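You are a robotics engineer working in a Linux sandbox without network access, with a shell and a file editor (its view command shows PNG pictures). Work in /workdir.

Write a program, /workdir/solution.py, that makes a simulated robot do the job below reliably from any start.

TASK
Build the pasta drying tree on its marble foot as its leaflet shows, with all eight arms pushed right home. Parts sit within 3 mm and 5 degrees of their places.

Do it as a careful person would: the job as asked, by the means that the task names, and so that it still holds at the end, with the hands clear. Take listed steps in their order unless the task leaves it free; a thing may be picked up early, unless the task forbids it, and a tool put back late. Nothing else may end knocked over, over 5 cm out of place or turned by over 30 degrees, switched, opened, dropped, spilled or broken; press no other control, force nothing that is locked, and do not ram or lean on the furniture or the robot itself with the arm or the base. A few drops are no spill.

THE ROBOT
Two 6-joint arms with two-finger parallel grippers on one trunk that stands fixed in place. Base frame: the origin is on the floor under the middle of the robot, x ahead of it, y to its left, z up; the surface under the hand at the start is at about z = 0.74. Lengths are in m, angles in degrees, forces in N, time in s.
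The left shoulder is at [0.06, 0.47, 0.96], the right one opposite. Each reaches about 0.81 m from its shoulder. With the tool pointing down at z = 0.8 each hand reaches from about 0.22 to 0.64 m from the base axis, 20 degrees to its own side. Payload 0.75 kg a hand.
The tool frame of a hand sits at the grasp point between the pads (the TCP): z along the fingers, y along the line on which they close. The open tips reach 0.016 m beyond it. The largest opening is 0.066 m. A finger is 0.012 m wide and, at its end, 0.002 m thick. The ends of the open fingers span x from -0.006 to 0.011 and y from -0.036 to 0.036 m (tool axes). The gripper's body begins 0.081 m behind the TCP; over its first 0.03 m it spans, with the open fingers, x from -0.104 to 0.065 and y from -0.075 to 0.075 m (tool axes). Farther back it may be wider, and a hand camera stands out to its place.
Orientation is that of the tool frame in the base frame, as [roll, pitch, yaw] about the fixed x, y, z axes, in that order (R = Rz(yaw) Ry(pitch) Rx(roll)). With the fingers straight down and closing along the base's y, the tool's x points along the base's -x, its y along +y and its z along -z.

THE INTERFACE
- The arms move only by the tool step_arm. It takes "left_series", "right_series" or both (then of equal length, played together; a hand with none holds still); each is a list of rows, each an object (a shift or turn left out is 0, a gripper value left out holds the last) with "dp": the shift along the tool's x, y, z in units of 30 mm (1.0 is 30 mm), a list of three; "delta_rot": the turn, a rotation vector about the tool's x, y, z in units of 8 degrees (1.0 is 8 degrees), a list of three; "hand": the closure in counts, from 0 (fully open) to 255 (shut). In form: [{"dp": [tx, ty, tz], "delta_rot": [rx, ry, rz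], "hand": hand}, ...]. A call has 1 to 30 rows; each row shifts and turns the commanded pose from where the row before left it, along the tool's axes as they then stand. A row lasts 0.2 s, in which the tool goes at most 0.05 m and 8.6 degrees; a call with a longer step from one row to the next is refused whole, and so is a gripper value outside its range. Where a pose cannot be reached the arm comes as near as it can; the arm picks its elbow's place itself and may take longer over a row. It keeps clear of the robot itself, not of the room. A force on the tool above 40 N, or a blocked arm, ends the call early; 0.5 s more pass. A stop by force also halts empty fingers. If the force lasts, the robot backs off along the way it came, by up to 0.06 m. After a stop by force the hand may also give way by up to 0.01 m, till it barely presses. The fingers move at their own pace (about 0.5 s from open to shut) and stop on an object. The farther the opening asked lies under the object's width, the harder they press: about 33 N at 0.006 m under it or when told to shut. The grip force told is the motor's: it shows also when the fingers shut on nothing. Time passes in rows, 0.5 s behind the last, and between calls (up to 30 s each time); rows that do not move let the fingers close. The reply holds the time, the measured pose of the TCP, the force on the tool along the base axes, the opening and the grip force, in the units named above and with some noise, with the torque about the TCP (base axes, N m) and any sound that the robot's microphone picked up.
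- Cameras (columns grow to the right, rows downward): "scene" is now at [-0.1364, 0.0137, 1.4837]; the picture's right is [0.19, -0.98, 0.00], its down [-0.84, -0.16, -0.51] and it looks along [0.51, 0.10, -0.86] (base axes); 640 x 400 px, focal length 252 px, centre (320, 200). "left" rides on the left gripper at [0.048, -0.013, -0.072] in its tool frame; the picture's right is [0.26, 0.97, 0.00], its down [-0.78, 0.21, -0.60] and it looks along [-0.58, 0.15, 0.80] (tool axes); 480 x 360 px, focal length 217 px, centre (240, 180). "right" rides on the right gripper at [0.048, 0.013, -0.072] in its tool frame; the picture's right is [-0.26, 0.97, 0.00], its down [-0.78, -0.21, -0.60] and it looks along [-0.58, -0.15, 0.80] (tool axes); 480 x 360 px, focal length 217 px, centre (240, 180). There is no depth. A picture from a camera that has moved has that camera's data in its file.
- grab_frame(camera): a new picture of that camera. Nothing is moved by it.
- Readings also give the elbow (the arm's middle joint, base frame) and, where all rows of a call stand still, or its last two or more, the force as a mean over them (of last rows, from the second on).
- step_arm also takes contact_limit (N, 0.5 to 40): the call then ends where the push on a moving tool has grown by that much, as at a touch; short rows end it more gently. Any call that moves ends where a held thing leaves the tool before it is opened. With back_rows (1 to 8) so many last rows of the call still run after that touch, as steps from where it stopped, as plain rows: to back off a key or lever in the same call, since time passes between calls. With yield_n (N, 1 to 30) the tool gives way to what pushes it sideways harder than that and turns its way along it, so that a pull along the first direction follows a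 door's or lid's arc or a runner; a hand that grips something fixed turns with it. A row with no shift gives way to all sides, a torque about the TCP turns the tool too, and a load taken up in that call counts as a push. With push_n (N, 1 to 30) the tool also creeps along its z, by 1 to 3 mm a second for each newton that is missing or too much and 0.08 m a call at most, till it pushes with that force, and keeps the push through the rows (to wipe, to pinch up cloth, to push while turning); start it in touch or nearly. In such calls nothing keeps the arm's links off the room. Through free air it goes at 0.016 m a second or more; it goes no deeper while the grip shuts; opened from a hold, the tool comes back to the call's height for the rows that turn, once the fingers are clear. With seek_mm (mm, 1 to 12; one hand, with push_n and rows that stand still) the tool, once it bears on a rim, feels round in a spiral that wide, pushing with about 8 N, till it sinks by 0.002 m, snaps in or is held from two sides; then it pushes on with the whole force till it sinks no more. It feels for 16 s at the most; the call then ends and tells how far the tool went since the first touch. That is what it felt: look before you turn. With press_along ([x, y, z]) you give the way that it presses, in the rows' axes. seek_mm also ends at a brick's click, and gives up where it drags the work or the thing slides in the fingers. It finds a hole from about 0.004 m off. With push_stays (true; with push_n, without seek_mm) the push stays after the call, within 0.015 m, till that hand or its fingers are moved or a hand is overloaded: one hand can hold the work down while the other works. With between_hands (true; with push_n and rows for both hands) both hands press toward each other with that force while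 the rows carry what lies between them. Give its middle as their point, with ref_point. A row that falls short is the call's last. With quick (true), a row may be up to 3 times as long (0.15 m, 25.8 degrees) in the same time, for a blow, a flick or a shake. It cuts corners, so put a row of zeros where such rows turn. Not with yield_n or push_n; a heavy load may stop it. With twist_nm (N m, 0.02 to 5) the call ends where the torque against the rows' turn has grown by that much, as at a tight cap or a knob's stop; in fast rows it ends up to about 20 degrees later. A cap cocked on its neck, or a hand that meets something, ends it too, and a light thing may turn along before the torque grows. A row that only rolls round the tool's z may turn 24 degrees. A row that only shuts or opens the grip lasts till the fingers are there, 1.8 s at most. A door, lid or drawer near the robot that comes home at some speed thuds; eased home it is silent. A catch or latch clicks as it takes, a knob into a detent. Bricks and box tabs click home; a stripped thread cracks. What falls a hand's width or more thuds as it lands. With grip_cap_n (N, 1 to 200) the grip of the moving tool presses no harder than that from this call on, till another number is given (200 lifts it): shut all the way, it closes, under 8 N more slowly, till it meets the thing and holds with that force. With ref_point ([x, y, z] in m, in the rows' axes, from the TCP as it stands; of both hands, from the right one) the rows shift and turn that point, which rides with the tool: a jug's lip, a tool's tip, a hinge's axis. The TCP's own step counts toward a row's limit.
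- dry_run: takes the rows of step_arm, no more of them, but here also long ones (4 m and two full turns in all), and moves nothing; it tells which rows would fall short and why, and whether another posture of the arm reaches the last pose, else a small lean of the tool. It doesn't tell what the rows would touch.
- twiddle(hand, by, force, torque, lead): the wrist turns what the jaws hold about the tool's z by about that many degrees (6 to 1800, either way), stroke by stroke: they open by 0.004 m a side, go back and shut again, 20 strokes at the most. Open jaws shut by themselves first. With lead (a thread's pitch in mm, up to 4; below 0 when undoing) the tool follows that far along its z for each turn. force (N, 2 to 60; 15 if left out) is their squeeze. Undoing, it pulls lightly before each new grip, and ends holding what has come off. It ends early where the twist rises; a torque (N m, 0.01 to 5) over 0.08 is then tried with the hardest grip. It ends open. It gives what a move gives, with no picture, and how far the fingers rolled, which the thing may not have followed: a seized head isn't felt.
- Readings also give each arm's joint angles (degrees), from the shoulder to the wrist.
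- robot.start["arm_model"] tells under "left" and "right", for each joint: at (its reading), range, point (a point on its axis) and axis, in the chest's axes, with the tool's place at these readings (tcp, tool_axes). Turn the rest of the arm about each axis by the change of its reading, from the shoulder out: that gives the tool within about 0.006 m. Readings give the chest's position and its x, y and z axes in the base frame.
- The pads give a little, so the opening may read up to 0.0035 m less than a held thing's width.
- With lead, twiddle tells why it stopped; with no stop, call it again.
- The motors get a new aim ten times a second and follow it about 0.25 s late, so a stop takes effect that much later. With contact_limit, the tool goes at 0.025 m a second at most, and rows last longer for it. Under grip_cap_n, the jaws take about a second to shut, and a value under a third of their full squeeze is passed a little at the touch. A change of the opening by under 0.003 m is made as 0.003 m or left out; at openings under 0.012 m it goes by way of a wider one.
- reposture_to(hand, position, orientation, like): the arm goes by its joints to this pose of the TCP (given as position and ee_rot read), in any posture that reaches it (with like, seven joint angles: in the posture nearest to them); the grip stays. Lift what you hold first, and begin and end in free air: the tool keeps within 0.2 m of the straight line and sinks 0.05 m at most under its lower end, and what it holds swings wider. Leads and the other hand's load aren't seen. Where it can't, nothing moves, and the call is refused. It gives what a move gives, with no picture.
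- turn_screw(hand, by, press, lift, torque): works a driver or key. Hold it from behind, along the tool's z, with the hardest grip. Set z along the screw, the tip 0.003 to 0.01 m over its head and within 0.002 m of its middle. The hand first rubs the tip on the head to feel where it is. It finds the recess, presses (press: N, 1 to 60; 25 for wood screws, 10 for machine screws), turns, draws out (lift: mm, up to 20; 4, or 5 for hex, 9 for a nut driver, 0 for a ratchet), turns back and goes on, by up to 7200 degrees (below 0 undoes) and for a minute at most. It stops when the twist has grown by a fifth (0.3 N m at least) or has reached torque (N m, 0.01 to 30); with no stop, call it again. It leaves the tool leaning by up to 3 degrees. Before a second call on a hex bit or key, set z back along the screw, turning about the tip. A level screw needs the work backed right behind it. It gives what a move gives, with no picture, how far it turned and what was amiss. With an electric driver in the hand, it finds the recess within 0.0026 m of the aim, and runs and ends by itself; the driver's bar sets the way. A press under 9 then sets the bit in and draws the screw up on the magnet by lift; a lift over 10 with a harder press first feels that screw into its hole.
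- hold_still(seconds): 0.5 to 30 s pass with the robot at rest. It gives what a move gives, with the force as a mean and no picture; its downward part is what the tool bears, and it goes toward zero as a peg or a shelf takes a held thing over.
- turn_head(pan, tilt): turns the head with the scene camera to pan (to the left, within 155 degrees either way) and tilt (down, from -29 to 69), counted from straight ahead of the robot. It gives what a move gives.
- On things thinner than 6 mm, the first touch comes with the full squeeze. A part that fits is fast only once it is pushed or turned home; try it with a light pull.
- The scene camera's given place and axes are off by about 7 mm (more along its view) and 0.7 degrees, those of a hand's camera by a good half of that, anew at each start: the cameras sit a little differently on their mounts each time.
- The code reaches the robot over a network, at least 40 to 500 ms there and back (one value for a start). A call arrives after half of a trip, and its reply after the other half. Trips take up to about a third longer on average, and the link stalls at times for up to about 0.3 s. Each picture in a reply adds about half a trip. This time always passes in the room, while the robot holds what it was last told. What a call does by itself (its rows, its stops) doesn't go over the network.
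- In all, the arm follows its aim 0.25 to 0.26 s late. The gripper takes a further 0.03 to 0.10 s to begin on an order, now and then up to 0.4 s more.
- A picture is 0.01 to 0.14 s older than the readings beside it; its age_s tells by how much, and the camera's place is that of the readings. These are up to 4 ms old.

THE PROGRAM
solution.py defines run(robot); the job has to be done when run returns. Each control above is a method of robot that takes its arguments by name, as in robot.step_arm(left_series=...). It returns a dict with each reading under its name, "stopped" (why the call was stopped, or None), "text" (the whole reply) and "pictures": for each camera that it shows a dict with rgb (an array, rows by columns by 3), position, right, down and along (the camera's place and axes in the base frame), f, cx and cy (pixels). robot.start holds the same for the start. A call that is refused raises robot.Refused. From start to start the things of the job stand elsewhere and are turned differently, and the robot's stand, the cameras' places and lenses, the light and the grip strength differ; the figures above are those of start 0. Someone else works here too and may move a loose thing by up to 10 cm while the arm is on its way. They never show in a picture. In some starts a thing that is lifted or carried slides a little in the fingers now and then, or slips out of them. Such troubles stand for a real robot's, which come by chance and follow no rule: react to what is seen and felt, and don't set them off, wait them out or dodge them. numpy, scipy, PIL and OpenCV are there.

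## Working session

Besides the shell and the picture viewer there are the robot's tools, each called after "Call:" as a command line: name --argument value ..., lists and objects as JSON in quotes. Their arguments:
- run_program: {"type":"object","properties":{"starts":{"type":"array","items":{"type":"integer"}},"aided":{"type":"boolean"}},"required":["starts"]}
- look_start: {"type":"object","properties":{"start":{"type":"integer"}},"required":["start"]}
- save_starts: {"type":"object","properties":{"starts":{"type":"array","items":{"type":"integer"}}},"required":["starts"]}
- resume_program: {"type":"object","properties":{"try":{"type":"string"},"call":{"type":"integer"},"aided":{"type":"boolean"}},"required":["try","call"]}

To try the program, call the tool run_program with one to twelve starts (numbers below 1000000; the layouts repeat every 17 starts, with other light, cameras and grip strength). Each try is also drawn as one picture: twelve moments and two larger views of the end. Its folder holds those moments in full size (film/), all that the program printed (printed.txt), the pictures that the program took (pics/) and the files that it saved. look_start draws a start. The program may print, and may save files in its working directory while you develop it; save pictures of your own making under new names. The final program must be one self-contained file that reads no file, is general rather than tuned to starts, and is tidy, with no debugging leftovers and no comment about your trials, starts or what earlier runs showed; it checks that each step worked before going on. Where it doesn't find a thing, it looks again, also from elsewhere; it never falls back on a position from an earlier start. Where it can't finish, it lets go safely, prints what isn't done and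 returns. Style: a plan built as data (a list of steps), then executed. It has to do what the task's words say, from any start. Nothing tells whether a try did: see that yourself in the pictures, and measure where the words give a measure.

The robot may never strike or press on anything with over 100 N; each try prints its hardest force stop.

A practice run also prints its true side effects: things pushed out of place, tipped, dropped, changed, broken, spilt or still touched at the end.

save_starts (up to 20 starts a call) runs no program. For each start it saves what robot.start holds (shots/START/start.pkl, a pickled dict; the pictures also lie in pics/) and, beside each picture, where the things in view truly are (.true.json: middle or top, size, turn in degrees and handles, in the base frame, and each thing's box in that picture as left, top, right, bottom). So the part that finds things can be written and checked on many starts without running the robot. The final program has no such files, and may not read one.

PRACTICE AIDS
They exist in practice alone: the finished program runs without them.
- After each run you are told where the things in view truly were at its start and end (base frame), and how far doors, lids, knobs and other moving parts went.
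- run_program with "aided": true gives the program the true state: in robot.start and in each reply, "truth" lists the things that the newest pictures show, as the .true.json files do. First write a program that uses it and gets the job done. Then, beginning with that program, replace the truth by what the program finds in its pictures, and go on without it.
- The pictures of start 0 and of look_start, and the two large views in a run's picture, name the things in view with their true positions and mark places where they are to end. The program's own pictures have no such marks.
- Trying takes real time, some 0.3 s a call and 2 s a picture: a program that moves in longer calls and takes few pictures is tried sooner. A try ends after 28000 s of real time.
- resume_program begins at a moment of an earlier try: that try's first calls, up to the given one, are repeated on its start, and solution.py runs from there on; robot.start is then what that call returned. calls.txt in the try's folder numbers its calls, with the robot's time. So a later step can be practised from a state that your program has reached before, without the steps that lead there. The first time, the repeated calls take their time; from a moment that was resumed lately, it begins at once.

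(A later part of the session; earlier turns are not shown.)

```bash
cd /workdir; cat src/40_belief.py src/45_sight.py
```

```text
# ------------------------------------------------------------------ belief

class Belief:
    """A Kalman filter over a tree of frames: the arms' errors, the cameras and the parts."""

    def __init__(self):
        self.nodes, self.P = [], np.zeros((0, 0))

    def add(self, node):
        self.nodes.append(node)
        self.P = np.pad(self.P, (0, 6))
        return slice(len(self.P) - 6, len(self.P))

    def relative(self, node, other):
        """The pose of node in other's frame, and how it varies with the filter's state."""
        T, there = node.world(), other.world()
        axes = spatial(there[:3, :3], T[:3, 3])
        return inverse(there) @ T, np.linalg.solve(axes, node.rates() - other.rates())

    def learn(self, node, other, T, information, pull=np.zeros(6)):
        """Takes in that node was measured at T in other's frame."""
        done = np.zeros(len(self.P))
        for _ in range(3):
            now, G = self.relative(node, other)
            gain = self.P @ G.T @ np.linalg.inv(np.eye(6) + information @ G @ self.P @ G.T)
            change = gain @ (information @ (gap(T, now) + G @ done) + pull)
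            for each in self.nodes:
                each.correct((change - done)[each.states])
            done = change
        self.P -= gain @ information @ G @ self.P
        self.P = (self.P + self.P.T) / 2


class Node:
    """A frame whose pose on its parent is known with some doubt."""

    def __init__(self, belief, parent=None, T=np.eye(4), doubt=spread(0, 0)):
        self.belief, self.states = belief, belief.add(self)
        self.place(parent, T, doubt)

    def place(self, parent, T, doubt):
        self.parent, self.T = parent, T
        P = self.belief.P
        P[self.states], P[:, self.states] = 0, 0
        P[self.states, self.states] = doubt

    def blur(self, doubt):
        self.belief.P[self.states, self.states] += doubt

    def hand_over(self, parent):
        """Hangs the frame on another parent without moving it."""
        self.T, G = self.belief.relative(self, parent)
        F = np.eye(len(self.belief.P))
        F[self.states] = G
        self.parent, self.belief.P = parent, F @ self.belief.P @ F.T

    def correct(self, change):
        self.T = nudge(self.T, change)

    def world(self):
        return self.T if self.parent is None else self.parent.world() @ self.T

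    def own_rates(self):
        return spatial(self.parent.world()[:3, :3], self.world()[:3, 3])

    def rates(self):
        """The frame's twist in the world for a change in each of the filter's states."""
        if self.parent is None:
            return np.zeros((6, len(self.belief.P)))
        rates = self.parent.rates()
        rates[:, self.states] = self.own_rates()
        return rates

    @property
    def at(self):
        return self.world()[:3, 3]


class Camera(Node):
    tints = ()  # the table top's colours as this camera has shown them


class Part(Node):
    """A part: lost (no parent), loose in the room, in a hand, or fitted at a seat of its host."""

    def __init__(self, belief, name, kind):
        super().__init__(belief)
        self.name, self.kind, self.shape = name, KINDS[kind], KINDS[kind].shape
        self.is_arm, self.skin = kind == "arm", skin(self.shape.hulls)
        self.width = self.kind.grip[1] * MM
        self.opening = 0.026 if self.is_arm else min(self.width + 0.032, 0.066)
        self.end = shift(0, 0, -HALF_ARM * self.is_arm)  # the end that goes into the fit
        self.depth = HOLE_DEPTH if self.is_arm else TENON
        self.slack, self.host, self.seat, self.home = spread(0, 0), None, None, False

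    def put(self, parent, T, doubt, slack):
        """slack is how far it may turn out to have shifted there."""
        self.place(parent, T, doubt)
        self.slack = slack

    def lose(self):
        """Gives up its place; its pose remains as a hint."""
        self.place(None, self.world(), spread(0, 0))
        self.host, self.home = None, False

    def play(self):
        """The covariance of its pose about its seat."""
        axes = np.kron(np.eye(2), self.seat[:3, :3])
        own = spread([1.5, 1.5, 1.5], [1.2, 1.2, 0.1]) if self.is_arm else spread([0.4, 0.4, 0.4], [0.7, 0.7, PLAY])
        return axes @ own @ axes.T

    def reseat(self):
        self.put(self.host, self.seat, self.play(), spread(4, 3))

    def offset(self):
        """Its pose as seen from its seat."""
        return inverse(self.host.world() @ self.seat) @ self.world()

    def top_seats(self):
        return [frame(about_z(turn), UP * self.shape.height) for turn in (0, 90, 180, 270)]

    def hole_seats(self):
        along = shift(self.shape.radius - HOLE_DEPTH + HALF_ARM, 0, HOLE_Z)
        return [frame(about_z(self.kind.first_hole + turn)) @ along @ LYING for turn in (0, 90, 180, 270)]

    def twins(self):
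        """Turns that leave a loose arm looking the same, each with the drawback of gripping it after that."""
        if not self.is_arm or self.host:
            return [(0, np.eye(4))]
        axis = self.world()[:3, 2]
        ends = [about_z(heading(way)) @ about_y(np.arccos(way[2]) / DEG) for way in (axis, -axis)]
        return [(abs(roll) / 10, frame(self.world()[:3, :3].T @ R @ about_z(roll)))
                for R in ends for roll in (0, -15, 15, -30, 30)]

    def grasps(self):
        """Tool poses in the part's frame, each with its drawback."""
        if self.is_arm:
            return [(abs(tilt - 35) / 10 + behind / 15 + rise,
                     inverse(LYING) @ pointing([behind * MM, 0, rise * MM], 180, tilt) @ inverse(PAD))
                    for behind, tilt, rise in product((14, 40), (15, 25, 35, 45), (0, 4, 7))]
        sides = range(0, 360, 90 if self.kind.first_hole is None else 45)
        return [(abs(tilt - 33) / 10 + 2 * (side % 90 == self.kind.first_hole),
                 pointing(UP * self.kind.grip[0] * MM, side, tilt) @ inverse(PAD))
                for side, tilt in product(sides, range(-35, 170, 10))]

    def fills(self, width):
        """Whether fingers that stopped at this width can be holding it."""
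        return -5 * MM < width - self.width < 3.5 * MM

    def below(self):
        """The parts that it stands on, from the foot up."""
        return [*self.host.below(), self.host] if self.host else []

    def rides_on(self, node):
        return self.parent is node or isinstance(self.parent, Part) and self.parent.rides_on(node)

    def hulls(self, T):
        return [carry(T @ self.world(), hull) for hull in self.shape.hulls]


class Linkage(Node):
    """An arm's six joints; its states are the errors of their readings."""

    UPPER, FORE, HAND = np.array([0.06, 0, 0.3]), 0.3, 0.2
    LOW, HIGH = np.array([-170, -100, 10, -172, 8, -172]), np.array([170, 66, 170, 172, 122, 172])

    def __init__(self, belief, base):
        super().__init__(belief, base, doubt=np.diag(np.array([1.2, 0.7, 0.7, 3, 2, 3]) * DEG) ** 2)
        self.read, self.errors = np.zeros(6), np.zeros(6)

    @classmethod
    def links(cls, q):
        """Axis and a point on it for each joint, and the tool's pose, from the shoulder."""
        turret = about_z(q[0])
        fore = turret @ about_y(q[1] + q[2])
        elbow = turret @ about_y(q[1]) @ cls.UPPER
        wrist = elbow + fore[:, 2] * cls.FORE
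        rolled = fore @ about_z(q[3])
        R = rolled @ about_y(q[4]) @ about_z(q[5])
        axes = np.array([UP, turret[:, 1], turret[:, 1], fore[:, 2], rolled[:, 1], R[:, 2]])
        points = np.array([0 * UP, 0 * UP, elbow, wrist, wrist, wrist])
        return axes, points, frame(R, wrist + R[:, 2] * cls.HAND)

    @classmethod
    def solve(cls, T):
        """Joint angles for a tool pose from the shoulder; None if it is out of reach."""
        wrist = T[:3, 3] - cls.HAND * T[:3, 2]
        upper, kink = np.linalg.norm(cls.UPPER), np.arctan2(cls.UPPER[0], cls.UPPER[2])
        cosine = (wrist @ wrist - upper ** 2 - cls.FORE ** 2) / (2 * upper * cls.FORE)
        if abs(cosine) > 1:
            return None
        bend = np.arccos(cosine)
        lean = np.arctan2(np.hypot(*wrist[:2]), wrist[2])
        lean -= np.arctan2(cls.FORE * np.sin(bend), upper + cls.FORE * cosine)
        M = (about_z(heading(wrist)) @ about_y((lean + bend) / DEG)).T @ T[:3, :3]
        return np.array([heading(wrist) * DEG, lean - kink, bend + kink, np.arctan2(M[1, 2], M[0, 2]),
                         np.arccos(np.clip(M[2, 2], -1, 1)), np.arctan2(M[2, 1], -M[2, 0])]) / DEG

    def correct(self, change):
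        self.errors = self.errors + change / DEG

    def world(self):
        return self.parent.world() @ self.links(self.read + self.errors)[2]

    def own_rates(self):
        axes, points, _ = self.links(self.read + self.errors)
        base = self.parent.world()
        axes = axes @ base[:3, :3].T
        return np.c_[np.cross(carry(base, points), axes), axes].T


# ------------------------------------------------------------------- sight

ON_TABLE = spread([5, 5, 0.1], [0.05, 0.05, 6])
TUMBLED = spread([5, 5, 6], [5, 5, 6])


class Table:
    """The free strip of table top between its front edge and the two leaflet stands."""

    def __init__(self, view):
        grid = self.grid(0.15, 0.95, -0.7, 0.7, 5 * MM)
        mask = view.on_plane(view.colour("table", self.grid(0.3, 0.6, -0.35, 0.4, 0.01).reshape(-1, 3)), grid) > 0.5
        mask = cv2.morphologyEx(mask.astype(np.uint8), cv2.MORPH_OPEN, np.ones((3, 3)))
        _, labels, sizes, _ = cv2.connectedComponentsWithStats(cv2.dilate(mask, np.ones((5, 5))))
        if len(sizes) < 2 or sizes[1:, 4].max() < 4000:
            raise Trouble("the table top is not to be seen")
        mask = (mask > 0) & (labels == 1 + sizes[1:, 4].argmax())
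        used = mask.sum(0) > 4
        x, y = np.where(mask, grid[..., 0], np.nan)[:, used], grid[0, used, 1]
        self.right, self.left, self.middle = y.min(), y.max(), (y.min() + y.max()) / 2
        self.front = np.percentile(np.nanmin(x, axis=0), 30)
        self.backs = [np.percentile(np.nanmax(x, axis=0)[side], 65) for side in (y > self.middle, y <= self.middle)]
        self.rack = None

    @staticmethod
    def grid(x0, x1, y0, y1, step):
        x, y = np.mgrid[x0:x1:step, y0:y1:step]
        return np.dstack([x, y, np.full_like(x, TABLE)])

    def inset(self, points):
        """How far inside the strip these points lie."""
        x, y = points[..., 0], points[..., 1]
        back = np.where(y > self.middle, *self.backs)
        return np.min([x - self.front, back - x, self.left - y, y - self.right], axis=0)

    def spots(self, step, margin):
        points = self.grid(0.17, 0.95, -0.7, 0.7, step).reshape(-1, 3)
        return points[self.inset(points) > margin]

    def clearance(self, points):
        """Distance to the top and the rack, and to the robot's own platform and the stands.

        The left stand leans toward the robot, the right one away from it.
        """
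        x, y, z = points.T
        over, below = z - (TABLE + 0.27), [z - TABLE]
        if self.rack is not None:
            local = carry(inverse(self.rack), points)
            below += [np.maximum(corners[0] - local, local - corners[-1]).max(1) for corners in RACK_BLOCKS]
        beside = [np.maximum(x - 0.175, z - 0.835),
                  np.max([self.backs[0] - x, over, self.middle - 0.02 - y], axis=0),
                  np.maximum((self.backs[1] - x + 0.55 * (z - TABLE)) * 0.87, over)]
        return np.min(below), np.min(beside)


class Sight:
    """Finds parts in pictures and keeps the belief in line with them."""

    def __init__(self):
        self.belief = Belief()
        self.room = Node(self.belief)
        self.parts = {name: Part(self.belief, name, name) for name in KINDS if name != "arm"}
        self.parts.update({f"arm {n}": Part(self.belief, f"arm {n}", "arm") for n in range(1, 9)})
        self.table = None
        self.random = np.random.default_rng(0)

    def known(self, but=()):
        return [part for part in self.parts.values() if part.parent is not None and part not in but]

    def loose(self):
        return [part for part in self.known() if part.parent is self.room]

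    def blockers(self, view, part):
        """The other parts that may hide some of this one."""
        back = inverse(view.camera.world())
        ray = unit(carry(back, part.at)) if part.parent else None
        others = [(other.shape, back @ other.world()) for other in self.known([part])]
        return [(shape, T) for shape, T in others if ray is None or np.linalg.norm(np.cross(ray, T[:3, 3])) < 0.25]

    def expectation(self, view, part):
        T, G = self.belief.relative(part, view.camera)
        axes = (inverse(view.camera.world()) @ part.parent.world())[:3, :3]
        axes = np.kron(np.eye(2), axes)
        return T, G @ self.belief.P @ G.T + spread(0.3, 0.2), axes @ part.slack @ axes.T

    def best_fit(self, view, part, expected, doubt, poses=None):
        """The best fit within doubt of the expected pose, or near the given poses."""
        others = self.blockers(view, part)
        span = 3 * view.f * np.sqrt(doubt[0, 0] + doubt[1, 1]) / max(expected[2, 3], 0.05)
        starts = [expected]
        if poses is not None:
            starts = view.search(part.shape, poses, 10, others)[:3]
        elif span > 7:
            draws = self.random.multivariate_normal(np.zeros(6), doubt, 24)
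            starts += view.search(part.shape, starts + [nudge(expected, x) for x in draws], min(span, 30), others)[:2]
        return max((view.fit(part.shape, T, expected, doubt, others) for T in starts),
                   key=lambda fit: fit.share, default=Fit(expected, 0.0, 0, None, None))

    def absorb(self, view, part, fit):
        """Learns from a fit, allowing for edges that all lie a little off."""
        ray, distance = unit(fit.T[:3, 3]), np.linalg.norm(fit.T[:3, 3])
        floor = spread(0.15 * distance / view.f / MM, 0.2)
        floor[:3, :3] += np.outer(ray, ray) * (0.15 * distance ** 2 / view.f / max(part.shape.radius, 0.015)) ** 2
        damp = np.linalg.inv(np.eye(6) + fit.information @ floor)
        self.belief.learn(part, view.camera, fit.T, damp @ fit.information, damp @ fit.pull)

    @staticmethod
    def plausible(T, expected, doubt):
        miss = gap(T, expected)
        return miss @ np.linalg.solve(doubt, miss) < 25

    def track(self, view, part):
        """Measures a part about where it is believed to be. Returns whether it is there."""
        expected, doubt, slack = self.expectation(view, part)
        fit = self.best_fit(view, part, expected, doubt)
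        if fit.count < 20:
            return False
        fits = fit.share >= 0.55 and self.plausible(fit.T, expected, doubt)
        if not fits or fit.share < 0.7:
            wider = self.best_fit(view, part, expected, doubt + slack)
            if (wider.share >= max(0.6, fits * (fit.share + 0.1)) and wider.count > 0.7 * fit.count
                    and self.plausible(wider.T, expected, doubt + slack)):
                part.blur(part.slack)
                fit, fits = wider, True
        if fits:
            self.absorb(view, part, fit)
        return fits

    def untwist(self, view, part):
        """Tries the turns in which a loose part looks much the same. Returns by how much it was off."""
        T, others = self.belief.relative(part, view.camera)[0], self.blockers(view, part)
        starts = [T @ frame(about_z(turn)) for turn in part.kind.twists]
        fits = [view.fit(part.shape, start, start, spread(1, 3), others, (3, 2, 2)) for start in starts]
        if not fits:
            return 0
        turn = heading((inverse(T) @ max(fits, key=lambda fit: fit.share).T)[:3, 0])
        if abs(turn) > 3:
            part.T = part.T @ frame(about_z(turn))
            part.blur(spread(0, [0, 0, 3]))
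            self.track(view, part)
        return abs(turn)

    def resting(self, part, tumbled):
        """The poses in which the part can rest on the table at the origin."""
        for tilt in part.kind.rests if tumbled else part.kind.rests[:1]:
            faces = (0, 45) if 0 < tilt < 180 and len(part.shape.hulls[0]) == 16 else (0,)
            yaws = range(0, 180, 3) if part.is_arm else range(0, 360, 10) if 0 < tilt < 180 else (0,)
            for face, yaw in product(faces, yaws):
                R = about_z(yaw) @ about_y(tilt) @ about_z(face)
                height = -(np.vstack(part.shape.hulls) @ R[2]).min()
                yield frame(R, [0, 0, RACK_HEIGHT if part.is_arm else 0 if tilt == 0 else height])

    def candidates(self, view, part, tumbled=False, count=3):
        """The likeliest poses of a part in the room by its colour, away from the other known parts."""
        spots, paint = self.table.spots(4 * MM, part.shape.radius - 0.04), self.paint(view, part)
        if view.camera.parent is not self.room:
            spots = spots[np.linalg.norm(spots - view.camera.at, axis=1) < 0.44]
        inner, shell = part.shape.filling(-3 * MM), part.shape.filling(8 * MM)
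        found = []
        for rest in self.resting(part, tumbled):
            middle = carry(rest, inner.mean(0))
            near = spots[view.on_plane(paint, spots + middle + rest[:3, 2] * 0.008) > 0.3]
            inside, around = (view.on_plane(paint, near[:, None] + carry(rest, p)).mean(1) for p in (inner, shell))
            score = inside - 0.7 * around
            found += [(score[k], shift(near[k]) @ rest) for k in np.argsort(-score)[:200] if score[k] > 0.25]
        chosen = []
        for _, T in sorted(found, key=lambda entry: -entry[0]):
            middle = carry(T, inner.mean(0))
            if all(np.linalg.norm(carry(other, inner) - middle, axis=1).min() > 0.018 for other in chosen):
                chosen.append(T)
                if len(chosen) == count:
                    break
        return chosen

    def convincing(self, view, part, fit):
        """Whether a fit shows the whole part from near, on the table, and standing out by its colour."""
        whole = len(part.shape.outline(inverse(fit.T)[:3, 3])[0])
        if (fit.share < 0.65 or fit.count < (0.9 if part.is_arm else 0.65) * whole
                or np.linalg.norm(fit.T[:3, 3]) > 0.42 or self.table.inset((view.camera.world() @ fit.T)[:3, 3]) < -0.03):
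            return False
        hulls = [carry(fit.T, hull) for hull in part.shape.hulls]
        paint, body = self.paint(view, part), view.cover(hulls)
        inside = ~(cv2.dilate((~body).astype(np.uint8), np.ones((3, 3))) > 0) & view.free
        around = view.cover(hulls, 5) & ~view.cover(hulls, 2) & view.free
        contrast = paint[inside].mean() - paint[around].mean() if inside.any() and around.any() else 0
        return contrast > (0.7 if part.kind.colour == "wood" else 0.5)

    def paint(self, view, part):
        """How much each pixel has the part's colour, leaving out the other known parts."""
        back = inverse(view.camera.world())
        hulls = [hull for other in self.known([part]) for hull in other.hulls(back)]
        return view.colour(part.kind.colour, self.table.spots(0.01, 0.01)) * ~view.cover(hulls, 1)

    def identify(self, view, part, T):
        """Looks for the part's edges at a candidate pose; if they are there, that is where it now is."""
        flat = T[2, 2] > 0.99 and not part.is_arm
        slack = ON_TABLE if flat else TUMBLED
        before = part.parent, part.T, part.slack, self.belief.P.copy()
        was = self.expectation(view, part)[:2] if part.parent is self.room else None
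        part.put(self.room, T, slack + spread([15, 15, 0], [0, 0, 40]), slack)
        expected, doubt, _ = self.expectation(view, part)
        turns = range(-45, 45, 6) if abs(T[2, 2]) > 0.99 else (-6, -3, 0, 3, 6)
        back = inverse(view.camera.world())
        fit = self.best_fit(view, part, expected, doubt, [back @ nudge(T, np.r_[0, 0, 0, UP * a * DEG]) for a in turns])
        seen = self.convincing(view, part, fit) and self.plausible(fit.T, expected, doubt)
        if seen and was and flat:
            same = [fit.T @ frame(about_z(a)) for a in range(0, 360, 90)]
            same = [T for T in same if self.plausible(T, *was)]
            if same:
                part.parent, part.T, part.slack, self.belief.P = before
                fit = fit._replace(T=same[0])
        if seen:
            self.absorb(view, part, fit)
        else:
            part.parent, part.T, part.slack, self.belief.P = before
        return seen

    def find(self, view, part, tumbled=False):
        return any(self.identify(view, part, T) for T in self.candidates(view, part, tumbled))

    def find_arms(self, view):
        """Adds the loose arms that the picture shows to the known ones."""
        lost = [part for part in self.parts.values() if part.is_arm and part.parent is None]
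        for T in self.candidates(view, lost[0], count=len(lost) + 2) if lost else ():
            if lost and self.identify(view, lost[0], T):
                lost.pop(0)
```

```bash
cd /workdir; cat src/50_arm.py src/55_space.py src/60_cell.py
```

```text
# -------------------------------------------------------------------- arms

class Arm:
    """One arm. Poses are true ones: the known errors of its readings and its friction are made up for.

    Where a method takes tip, it is that frame, given in the tool's, which goes to the pose T.
    """

    WOBBLE = spread(0.5, 0.3)

    def __init__(self, cell, side):
        self.cell, self.robot, self.side = cell, cell.robot, side
        self.sign = 1 if side == "left" else -1
        self.shoulder = shift(0.06, 0.47 * self.sign, 0.96)
        self.parked = pointing([0.25, 0.5 * self.sign, 1.1], 0, 0)
        belief = cell.belief
        self.linkage = Linkage(belief, Node(belief, cell.room, self.shoulder, spread(8, 0.15)))
        self.tool = Node(belief, self.linkage, doubt=self.WOBBLE)
        right, down = [0.256 * self.sign, 0.9667, 0], [-0.7756, 0.2055 * self.sign, -0.5968]
        mount = frame(spin(spin_of(np.c_[right, down, np.cross(right, down)])), [0.048, -0.013 * self.sign, -0.0725])
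        self.camera = Camera(belief, self.tool, mount, spread(3.5, 0.3))
        self.aim = self.read = self.angles = self.width = self.load = None
        self.way, self.trim = np.ones(6), np.zeros((2, 6))

    def take(self, reply):
        """Takes in the readings of a reply."""
        roll, pitch, yaw = reply[self.side + "_ee_rot"]
        read = frame(about_z(yaw) @ about_y(pitch) @ about_x(roll), reply[self.side + "_position"])
        if self.read is not None:
            moved = gap(read, self.read)
            keep = np.exp(-np.linalg.norm(moved[:3]) / 0.5 - np.linalg.norm(moved[3:]) / 2)
            P, states = self.cell.belief.P, self.tool.states
            P[states] *= keep
            P[:, states] *= keep
            self.tool.blur(self.WOBBLE * (1 - keep ** 2))
            self.tool.T = nudge(np.eye(4), keep * gap(self.tool.T, np.eye(4)))
        self.read, self.width, self.angles = read, reply[self.side + "_grip_width"], reply[self.side + "_joint angles"]
        self.linkage.read = Linkage.solve(inverse(self.shoulder) @ read)

    @property
    def pose(self):
        return self.tool.world()

    def bearing(self, point):
        return heading(point - self.shoulder[:3, 3])

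    def distance(self, points):
        return np.linalg.norm((points - self.shoulder[:3, 3])[..., :2], axis=-1)

    def joints_for(self, T):
        """The readings at which the tool truly is at T; None if it can't get there."""
        q = Linkage.solve(inverse(self.linkage.parent.world()) @ T @ inverse(self.tool.T))
        if q is None:
            return None
        q = q - self.linkage.errors
        return q if ((q > Linkage.LOW) & (q < Linkage.HIGH)).all() else None

    def strain(self, T):
        """How awkward a pose is: 0 well inside the joints' ranges, infinite out of reach."""
        q = self.joints_for(T)
        if q is None:
            return np.inf
        beyond = np.array([(65 - q[2]) / 14, (q[2] - 145) / 7, (abs(q[3]) - 90) / 30, (30 - q[4]) / 7,
                           (q[4] - 105) / 5, (abs(q[5]) - 135) / 12]).clip(0)
        return beyond @ beyond if beyond.max() < 2.5 else np.inf

    def lag(self, q, way):
        """How far each joint rests from its command, under gravity, after moving this way."""
        load = np.sin(q[1] * DEG + 0.2) + 0.6 * np.sin((q[1] + q[2]) * DEG)
        lean = Linkage.links(q)[2][:3, 2] @ level(q[0])
        sag = np.array([0, 0.05 + 1.05 * load + 0.2 * lean, 0.45, -0.4 * np.sin(q[3] * DEG), 0.15 * lean, 0])
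        friction = np.array([0.11, 0.5 + 0.5 * load, 0.32, 0.15, 0.2, 0.2])
        return sag - way * friction + (self.trim[0] * (1 + way) + self.trim[1] * (1 - way)) / 2

    def command(self, q, way=np.zeros(6)):
        """The pose to command for these readings; with no way given, the joints neither push nor creep."""
        return self.shoulder @ Linkage.links(q - self.lag(q, way))[2]

    def commands(self, path, last):
        """The commands that lead the joints from last through a list of readings."""
        aims = []
        for q in path:
            self.way = np.where(abs(q - last) > 0.02, np.sign(q - last), self.way)
            aims.append(self.command(q, self.way))
            last = q
        return aims

    def send(self, aims):
        """Commands these poses, a row each."""
        rows = []
        for aim in aims:
            step = gap(aim, self.aim)
            count = int(max(np.linalg.norm(step[:3]) / 0.045, np.linalg.norm(step[3:]) / (8 * DEG))) + 1
            for _ in range(count):
                axes = self.aim[:3, :3].T
                self.aim = nudge(self.aim, step / count)
                rows.append({"dp": (axes @ step[:3] / count / 0.03).tolist(),
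                             "delta_rot": (axes @ step[3:] / count / (8 * DEG)).tolist()})
        for k in range(0, len(rows), 30):
            self.play(rows[k:k + 30])

    def play(self, rows):
        reply = self.cell.take(self.robot.step_arm(**{self.side + "_series": rows}))
        stopped = reply["stopped"] or "commanded pose is now" in reply["text"]
        if stopped:
            self.reset(self.command(self.linkage.read))
        self.cell.feel()
        if stopped:
            raise Trouble(f"the {self.side} arm was stopped")

    def reset(self, T):
        """Commands a pose outright, so that the commanded pose is known again."""
        R = T[:3, :3]
        angles = [heading([R[2, 2], R[2, 1]]), -np.arcsin(R[2, 0]) / DEG, heading(R[:, 0])]
        try:
            reply = self.robot.reposture_to(hand=self.side, position=T[:3, 3].tolist(), orientation=angles,
                                            like=self.angles)
        except self.robot.Refused:
            self.aim = self.read
        else:
            self.cell.take(reply)
            self.aim = self.read if reply["stopped"] else T

    def line(self, start, T, pace, tip):
        """Joint readings along the straight way from start to T, pace apart."""
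        step = gap(T, start)
        count = int(max(np.linalg.norm(step[:3]), np.linalg.norm(step[3:]) * 0.2) / pace) + 1
        path = [self.joints_for(nudge(start, step * k / count) @ inverse(tip)) for k in range(count + 1)]
        if any(q is None for q in path[1:]):
            raise Trouble(f"the {self.side} arm can't reach a pose")
        return path

    def follow(self, path):
        aims = self.commands(path, self.linkage.read)
        self.send(aims + [aims[-1]] * 2 + [self.command(path[-1])])

    def glide(self, T, pace=0.012, tip=np.eye(4)):
        self.follow(self.line(self.pose @ tip, T, pace, tip)[1:])

    def push(self, start, T, tip):
        """Moves the command on from start to T, wherever the tip is held up, and keeps the force."""
        path = self.line(start, T, 2.5 * MM, tip)
        aims = self.commands(path[1:], path[0])
        self.send(aims + [aims[-1]])

    def relax(self):
        self.send([self.command(self.linkage.read)])

    def miss(self, T, tip=np.eye(4)):
        step = gap(T, self.pose @ tip)
        return max(np.linalg.norm(step[:3]), np.linalg.norm(step[3:]) * 0.08)

    def settle(self, T, tip=np.eye(4), within=1.2 * MM):
        """Homes in on T through free air, learning the joints' friction on the way."""
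        for _ in range(4):
            if self.miss(T, tip) < within:
                return
            path = self.line(self.pose @ tip, T, 0.01, tip)[1:]
            self.follow(path)
            off = self.linkage.read - path[-1]
            self.trim[(self.way < 0).astype(int), np.arange(6)] += np.clip(0.35 * off, -0.2, 0.2)

    def grip(self, width):
        if abs(width - self.width) > 3 * MM:
            self.play([{"hand": int(np.clip(255 * (1 - width / 0.066), 0, 255))}, {}])


# -------------------------------------------------------------- free space

class Space:
    """The room that an arm has between the other things.

    With width given, it is judged for the hand alone at that opening; else as it is, with its load.
    """

    def __init__(self, cell, arm, width=None, without=(), extra=()):
        self.arm, self.table = arm, cell.table
        load = [part for part in cell.known() if part.rides_on(arm.tool)]
        hulls = hand_hulls(width or arm.width)
        hulls += [hull for part in load for hull in part.hulls(inverse(arm.pose)) if width is None]
        self.planes, self.skin = [ConvexHull(hull).equations for hull in hulls], skin(hulls, 0.01)
        self.skin = np.vstack([self.skin, *hulls[:2]])
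        other = cell.other(arm)
        forearm = np.linspace(*self.forearm(other, other.linkage.read)[:2], 10)
        self.points = np.vstack([carry(other.pose, skin(hand_hulls(other.width), 0.02)), *extra,
                                 *(forearm + corner for corner in cuboid(*[(-25, 25)] * 3)),
                                 *(carry(part.world(), part.skin) for part in cell.known([*load, *without]))])

    @staticmethod
    def forearm(arm, q):
        """The elbow, the wrist and the tool's pose at these readings."""
        _, points, T = Linkage.links(q + arm.linkage.errors)
        base = arm.linkage.parent.world()
        return *carry(base, points[2:4]), base @ T @ arm.tool.T

    def room(self, q):
        """The least distance to anything. That to the table top and the rack counts threefold: it is known best."""
        if q is None:
            return -np.inf
        elbow, wrist, T = self.forearm(self.arm, q)
        below, beside = self.table.clearance(carry(T, self.skin))
        forearm = min(from_segment(self.points, elbow, wrist).min(), *self.table.clearance(np.linspace(elbow, wrist, 6)))
        local = carry(inverse(T), self.points)
        local = local[((local > self.skin.min(0) - 0.04) & (local < self.skin.max(0) + 0.04)).all(1)]
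        near = [(local @ planes[:, :3].T + planes[:, 3]).max(1).min(initial=0.04) for planes in self.planes]
        return min(3 * below, beside, forearm - 0.045, *near)

    def access(self, T):
        """The least room on the hand's straight way in to T."""
        return min(self.room(self.arm.joints_for(T @ shift(0, 0, -back))) for back in (0, 0.025, 0.05, APPROACH))

    def passage(self, a, b):
        """Readings on the way from a to b, the joints moving evenly."""
        distance = np.linalg.norm(self.forearm(self.arm, a)[2][:3, 3] - self.forearm(self.arm, b)[2][:3, 3])
        return np.linspace(a, b, int(max(abs(b - a).max() / 5, distance / 0.03)) + 2)[1:]

    def route(self, T):
        """Readings that lead to T with room to spare, by way of other poses where need be."""
        arm = self.arm
        poses = [T, arm.parked]
        for end in (arm.pose, T):
            inward = -level(arm.bearing(end[:3, 3]))
            poses += [shift(inward * back + UP * rise) @ end @ shift(0, 0, -out) for out, back, rise in
                      ((0, 0, 0.04), (0, 0, 0.1), (0, 0, 0.2), (0.05, 0, 0), (0.12, 0, 0), (0, 0.1, 0.02),
                       (0, 0.08, 0.15), (0, 0.15, 0.28))]
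        nodes = [arm.linkage.read, *map(arm.joints_for, poses)]
        if nodes[1] is None:
            raise Trouble(f"the {arm.side} arm can't reach a pose")
        ends = [(arm.pose[:3, 3], self.room(nodes[0])), (T[:3, 3], self.room(nodes[1]))]

        def clear(q):
            at = self.forearm(arm, q)[2][:3, 3]
            wanted = (min(room - 3 * MM, room / 2) + 0.2 * np.linalg.norm(at - end) for end, room in ends)
            return self.room(q) > min(0.02, *wanted)

        nodes = np.array(nodes[:2] + [q for q in nodes[2:] if q is not None and clear(q)])
        lengths = np.linalg.norm((nodes[:, None] - nodes) * [1, 1, 1, 0.4, 0.5, 0.3], axis=2) + 5
        checked = set()
        while True:
            cost, before = dijkstra(lengths, indices=1, return_predecessors=True)
            if np.isinf(cost[0]):
                raise Trouble(f"the {arm.side} arm finds no clear way")
            legs = [(0, before[0])]
            while legs[-1][1] != 1:
                legs.append((legs[-1][1], before[legs[-1][1]]))
            for a, b in legs:
                if (a, b) not in checked and not all(map(clear, self.passage(nodes[a], nodes[b]))):
                    lengths[a, b] = lengths[b, a] = np.inf
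                    break
                checked.add((a, b))
            else:
                return [q for a, b in legs for q in (*self.passage(nodes[a], nodes[b]), nodes[b])]


# --------------------------------------------------------------- work cell

class Cell(Sight):
    """Moves the hands through free air, and looks with them and the head."""

    def __init__(self, robot):
        super().__init__()
        self.robot, self.foot = robot, self.parts["foot"]
        self.left, self.right = self.arms = Arm(self, "left"), Arm(self, "right")
        self.head = Camera(self.belief)
        self.take(robot.start)

    def other(self, arm):
        return self.right if arm is self.left else self.left

    def take(self, reply):
        for arm in self.arms:
            arm.take(reply)
        return reply

    def feel(self):
        """Checks that the hands still have what they gripped."""
        for arm in self.arms:
            part = arm.load
            if part and not part.fills(arm.width):
                arm.load = None
                if part.host:
                    part.reseat()
                else:
                    part.lose()
                raise Trouble(f"the {part.name} slipped from the {arm.side} hand")

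    def travel(self, arm, T):
        if arm.miss(T) > 0.01:
            arm.follow(Space(self, arm).route(T))

    def park(self, arm):
        if not (arm.load and arm.load.host):
            self.travel(arm, arm.parked)

    def picture(self, arm):
        """A picture from this hand, with both hands' fingers masked."""
        view = View(self.robot.grab_frame(camera=arm.side)["pictures"][arm.side], arm.camera)
        for each in self.arms:
            T = inverse(arm.camera.world()) @ each.pose
            view.free &= ~view.cover([carry(T, side) for hull in FINGER_HULLS
                                      for side in both_fingers(hull, each.width)], 3)
        return view

    def overview(self):
        """A picture from the head, with the arms out of its way."""
        if self.head.parent is None:
            self.robot.turn_head(pan=0, tilt=50)
        picture = self.robot.grab_frame(camera="scene")["pictures"]["scene"]
        if self.head.parent is None:
            axes = spin(spin_of(np.c_[picture["right"], picture["down"], picture["along"]]))
            self.head.place(self.room, frame(axes, picture["position"]), spread(10, 0.8))
        return View(picture, self.head)

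    def calibrate(self, arm):
        """Finds how the hand's camera sits, from the open fingers in its picture."""
        view = self.picture(arm)
        view.free[:] = True
        T, G = self.belief.relative(arm.tool, arm.camera)
        points, _, normals = view.edges(finger_shape(arm.width, FINGER_EDGES[:3]), T)
        dark = cv2.GaussianBlur((view.rgb.max(2) < 90).astype(np.float32), (0, 0), 1.5)
        shifts = np.mgrid[-12:13, -12:13, -12:13].reshape(3, -1).T * MM
        pixels = view.pixels(points[::2] + shifts[:, None])
        contrast = abs(view.sample(dark, pixels + 2.5 * normals[::2]) - view.sample(dark, pixels - 2.5 * normals[::2]))
        start = shift(shifts[contrast.mean(1).argmax()]) @ T
        fit = view.fit(finger_shape(arm.width), start, T, G @ self.belief.P @ G.T + spread(0.1, 0.01))
        if fit.share > 0.7:
            self.belief.learn(arm.tool, arm.camera, fit.T, fit.information, fit.pull)
        return fit.share > 0.7

    def peer(self, arm, point, side=0, height=0.19):
        """A picture of a point from the hand, at this height over it and turned to this side where it can be."""
        options = []
        for rise, turn, tilt in product((0, 0.1, 0.2), (0, -30, 30, -60, 60), (0, 15, -15, 30, 45)):
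            T = pointing([0, 0, 0], arm.bearing(point) + side + turn, tilt)
            eye, ray = carry(T, arm.camera.T[:3, 3]), T[:3, :3] @ about_y(-20)[:, 2]
            distance = (height + rise + eye[2]) / -ray[2]
            T[:3, 3] = point - distance * ray - eye
            options.append((arm.strain(T) + 25 * distance + abs(turn) / 20, T))
        space = Space(self, arm)
        for cost, T in sorted(options, key=lambda option: option[0]):
            if cost < np.inf and space.room(arm.joints_for(T)) > 0.025:
                self.travel(arm, T)
                return self.picture(arm)
        return None

    def scan(self, view, wanted=None):
        """Brings the loose parts in a picture up to date, and looks for the lost ones."""
        for part in self.loose():
            self.track(view, part)
        for part in self.parts.values():
            if part.parent is None and not part.is_arm and not self.find(view, part) and part is wanted:
                self.find(view, part, tumbled=True)
        self.find_arms(view)

    def whereabouts(self, part):
        """Where to look for a lost part: where it last was, where the head sees its colour, and then everywhere."""
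        if part.at[2] > 0:
            yield np.r_[part.at[:2], TABLE]
        for arm in self.arms:
            self.park(arm)
        for T in self.candidates(self.overview(), part, part.at[2] > 0):
            yield T[:3, 3]
        for y in np.linspace(self.table.left - 0.12, self.table.right + 0.12, 5):
            for x in (self.table.front + 0.07, min(self.table.backs) - 0.1):
                yield np.array([x, y, TABLE])

    def seek(self, part):
        """Looks round the table until a lost part is found; of the arms, any one will do."""
        lost = len(self.known())
        for k, point in enumerate(self.whereabouts(part)):
            arm = min(self.arms, key=lambda each: each.distance(point) + (each.load is not None))
            self.park(self.other(arm))
            view = self.peer(arm, point, (0, 25, -25)[k % 3])
            if view:
                self.scan(view, part)
            if part.parent is not None or part.is_arm and len(self.known()) > lost:
                return
        raise Trouble(f"the {part.name} is not to be found")

    def mislay(self, part):
        """Gives up the place of a part and of what is on it; the loose arms go together."""
        for each in self.known():
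            if part in (each, *each.below()) or part.is_arm and each.is_arm and each.parent is part.parent is self.room:
                if each is not part:
                    each.lose()
        part.lose()
        for arm in self.arms:
            if arm.load and arm.load.parent is None:
                arm.load = None

    def confirm(self, arm, part):
        """Measures a part from where the hand is, and raises if it isn't as it was taken to be."""
        view = self.picture(arm)
        if self.track(view, part):
            if part.host:
                self.track(view, part.host)
            elif self.untwist(view, part) > 15:
                raise Trouble(f"the {part.name} is turned another way")
            return
        self.doubt(arm, part, view)

    def doubt(self, arm, part, view):
        """Deals with a part that was not seen in its place: a loose one is looked for, a fitted one looked at again."""
        for side in (35, -35) if part.host or part.rides_on(self.other(arm).tool) else ():
            view = self.peer(arm, part.at, side, 0.1) or view
            if self.track(view, part):
                break
        else:
            self.mislay(part)
            self.scan(view, part)
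        raise Trouble(f"the {part.name} was not seen where it should be")
```

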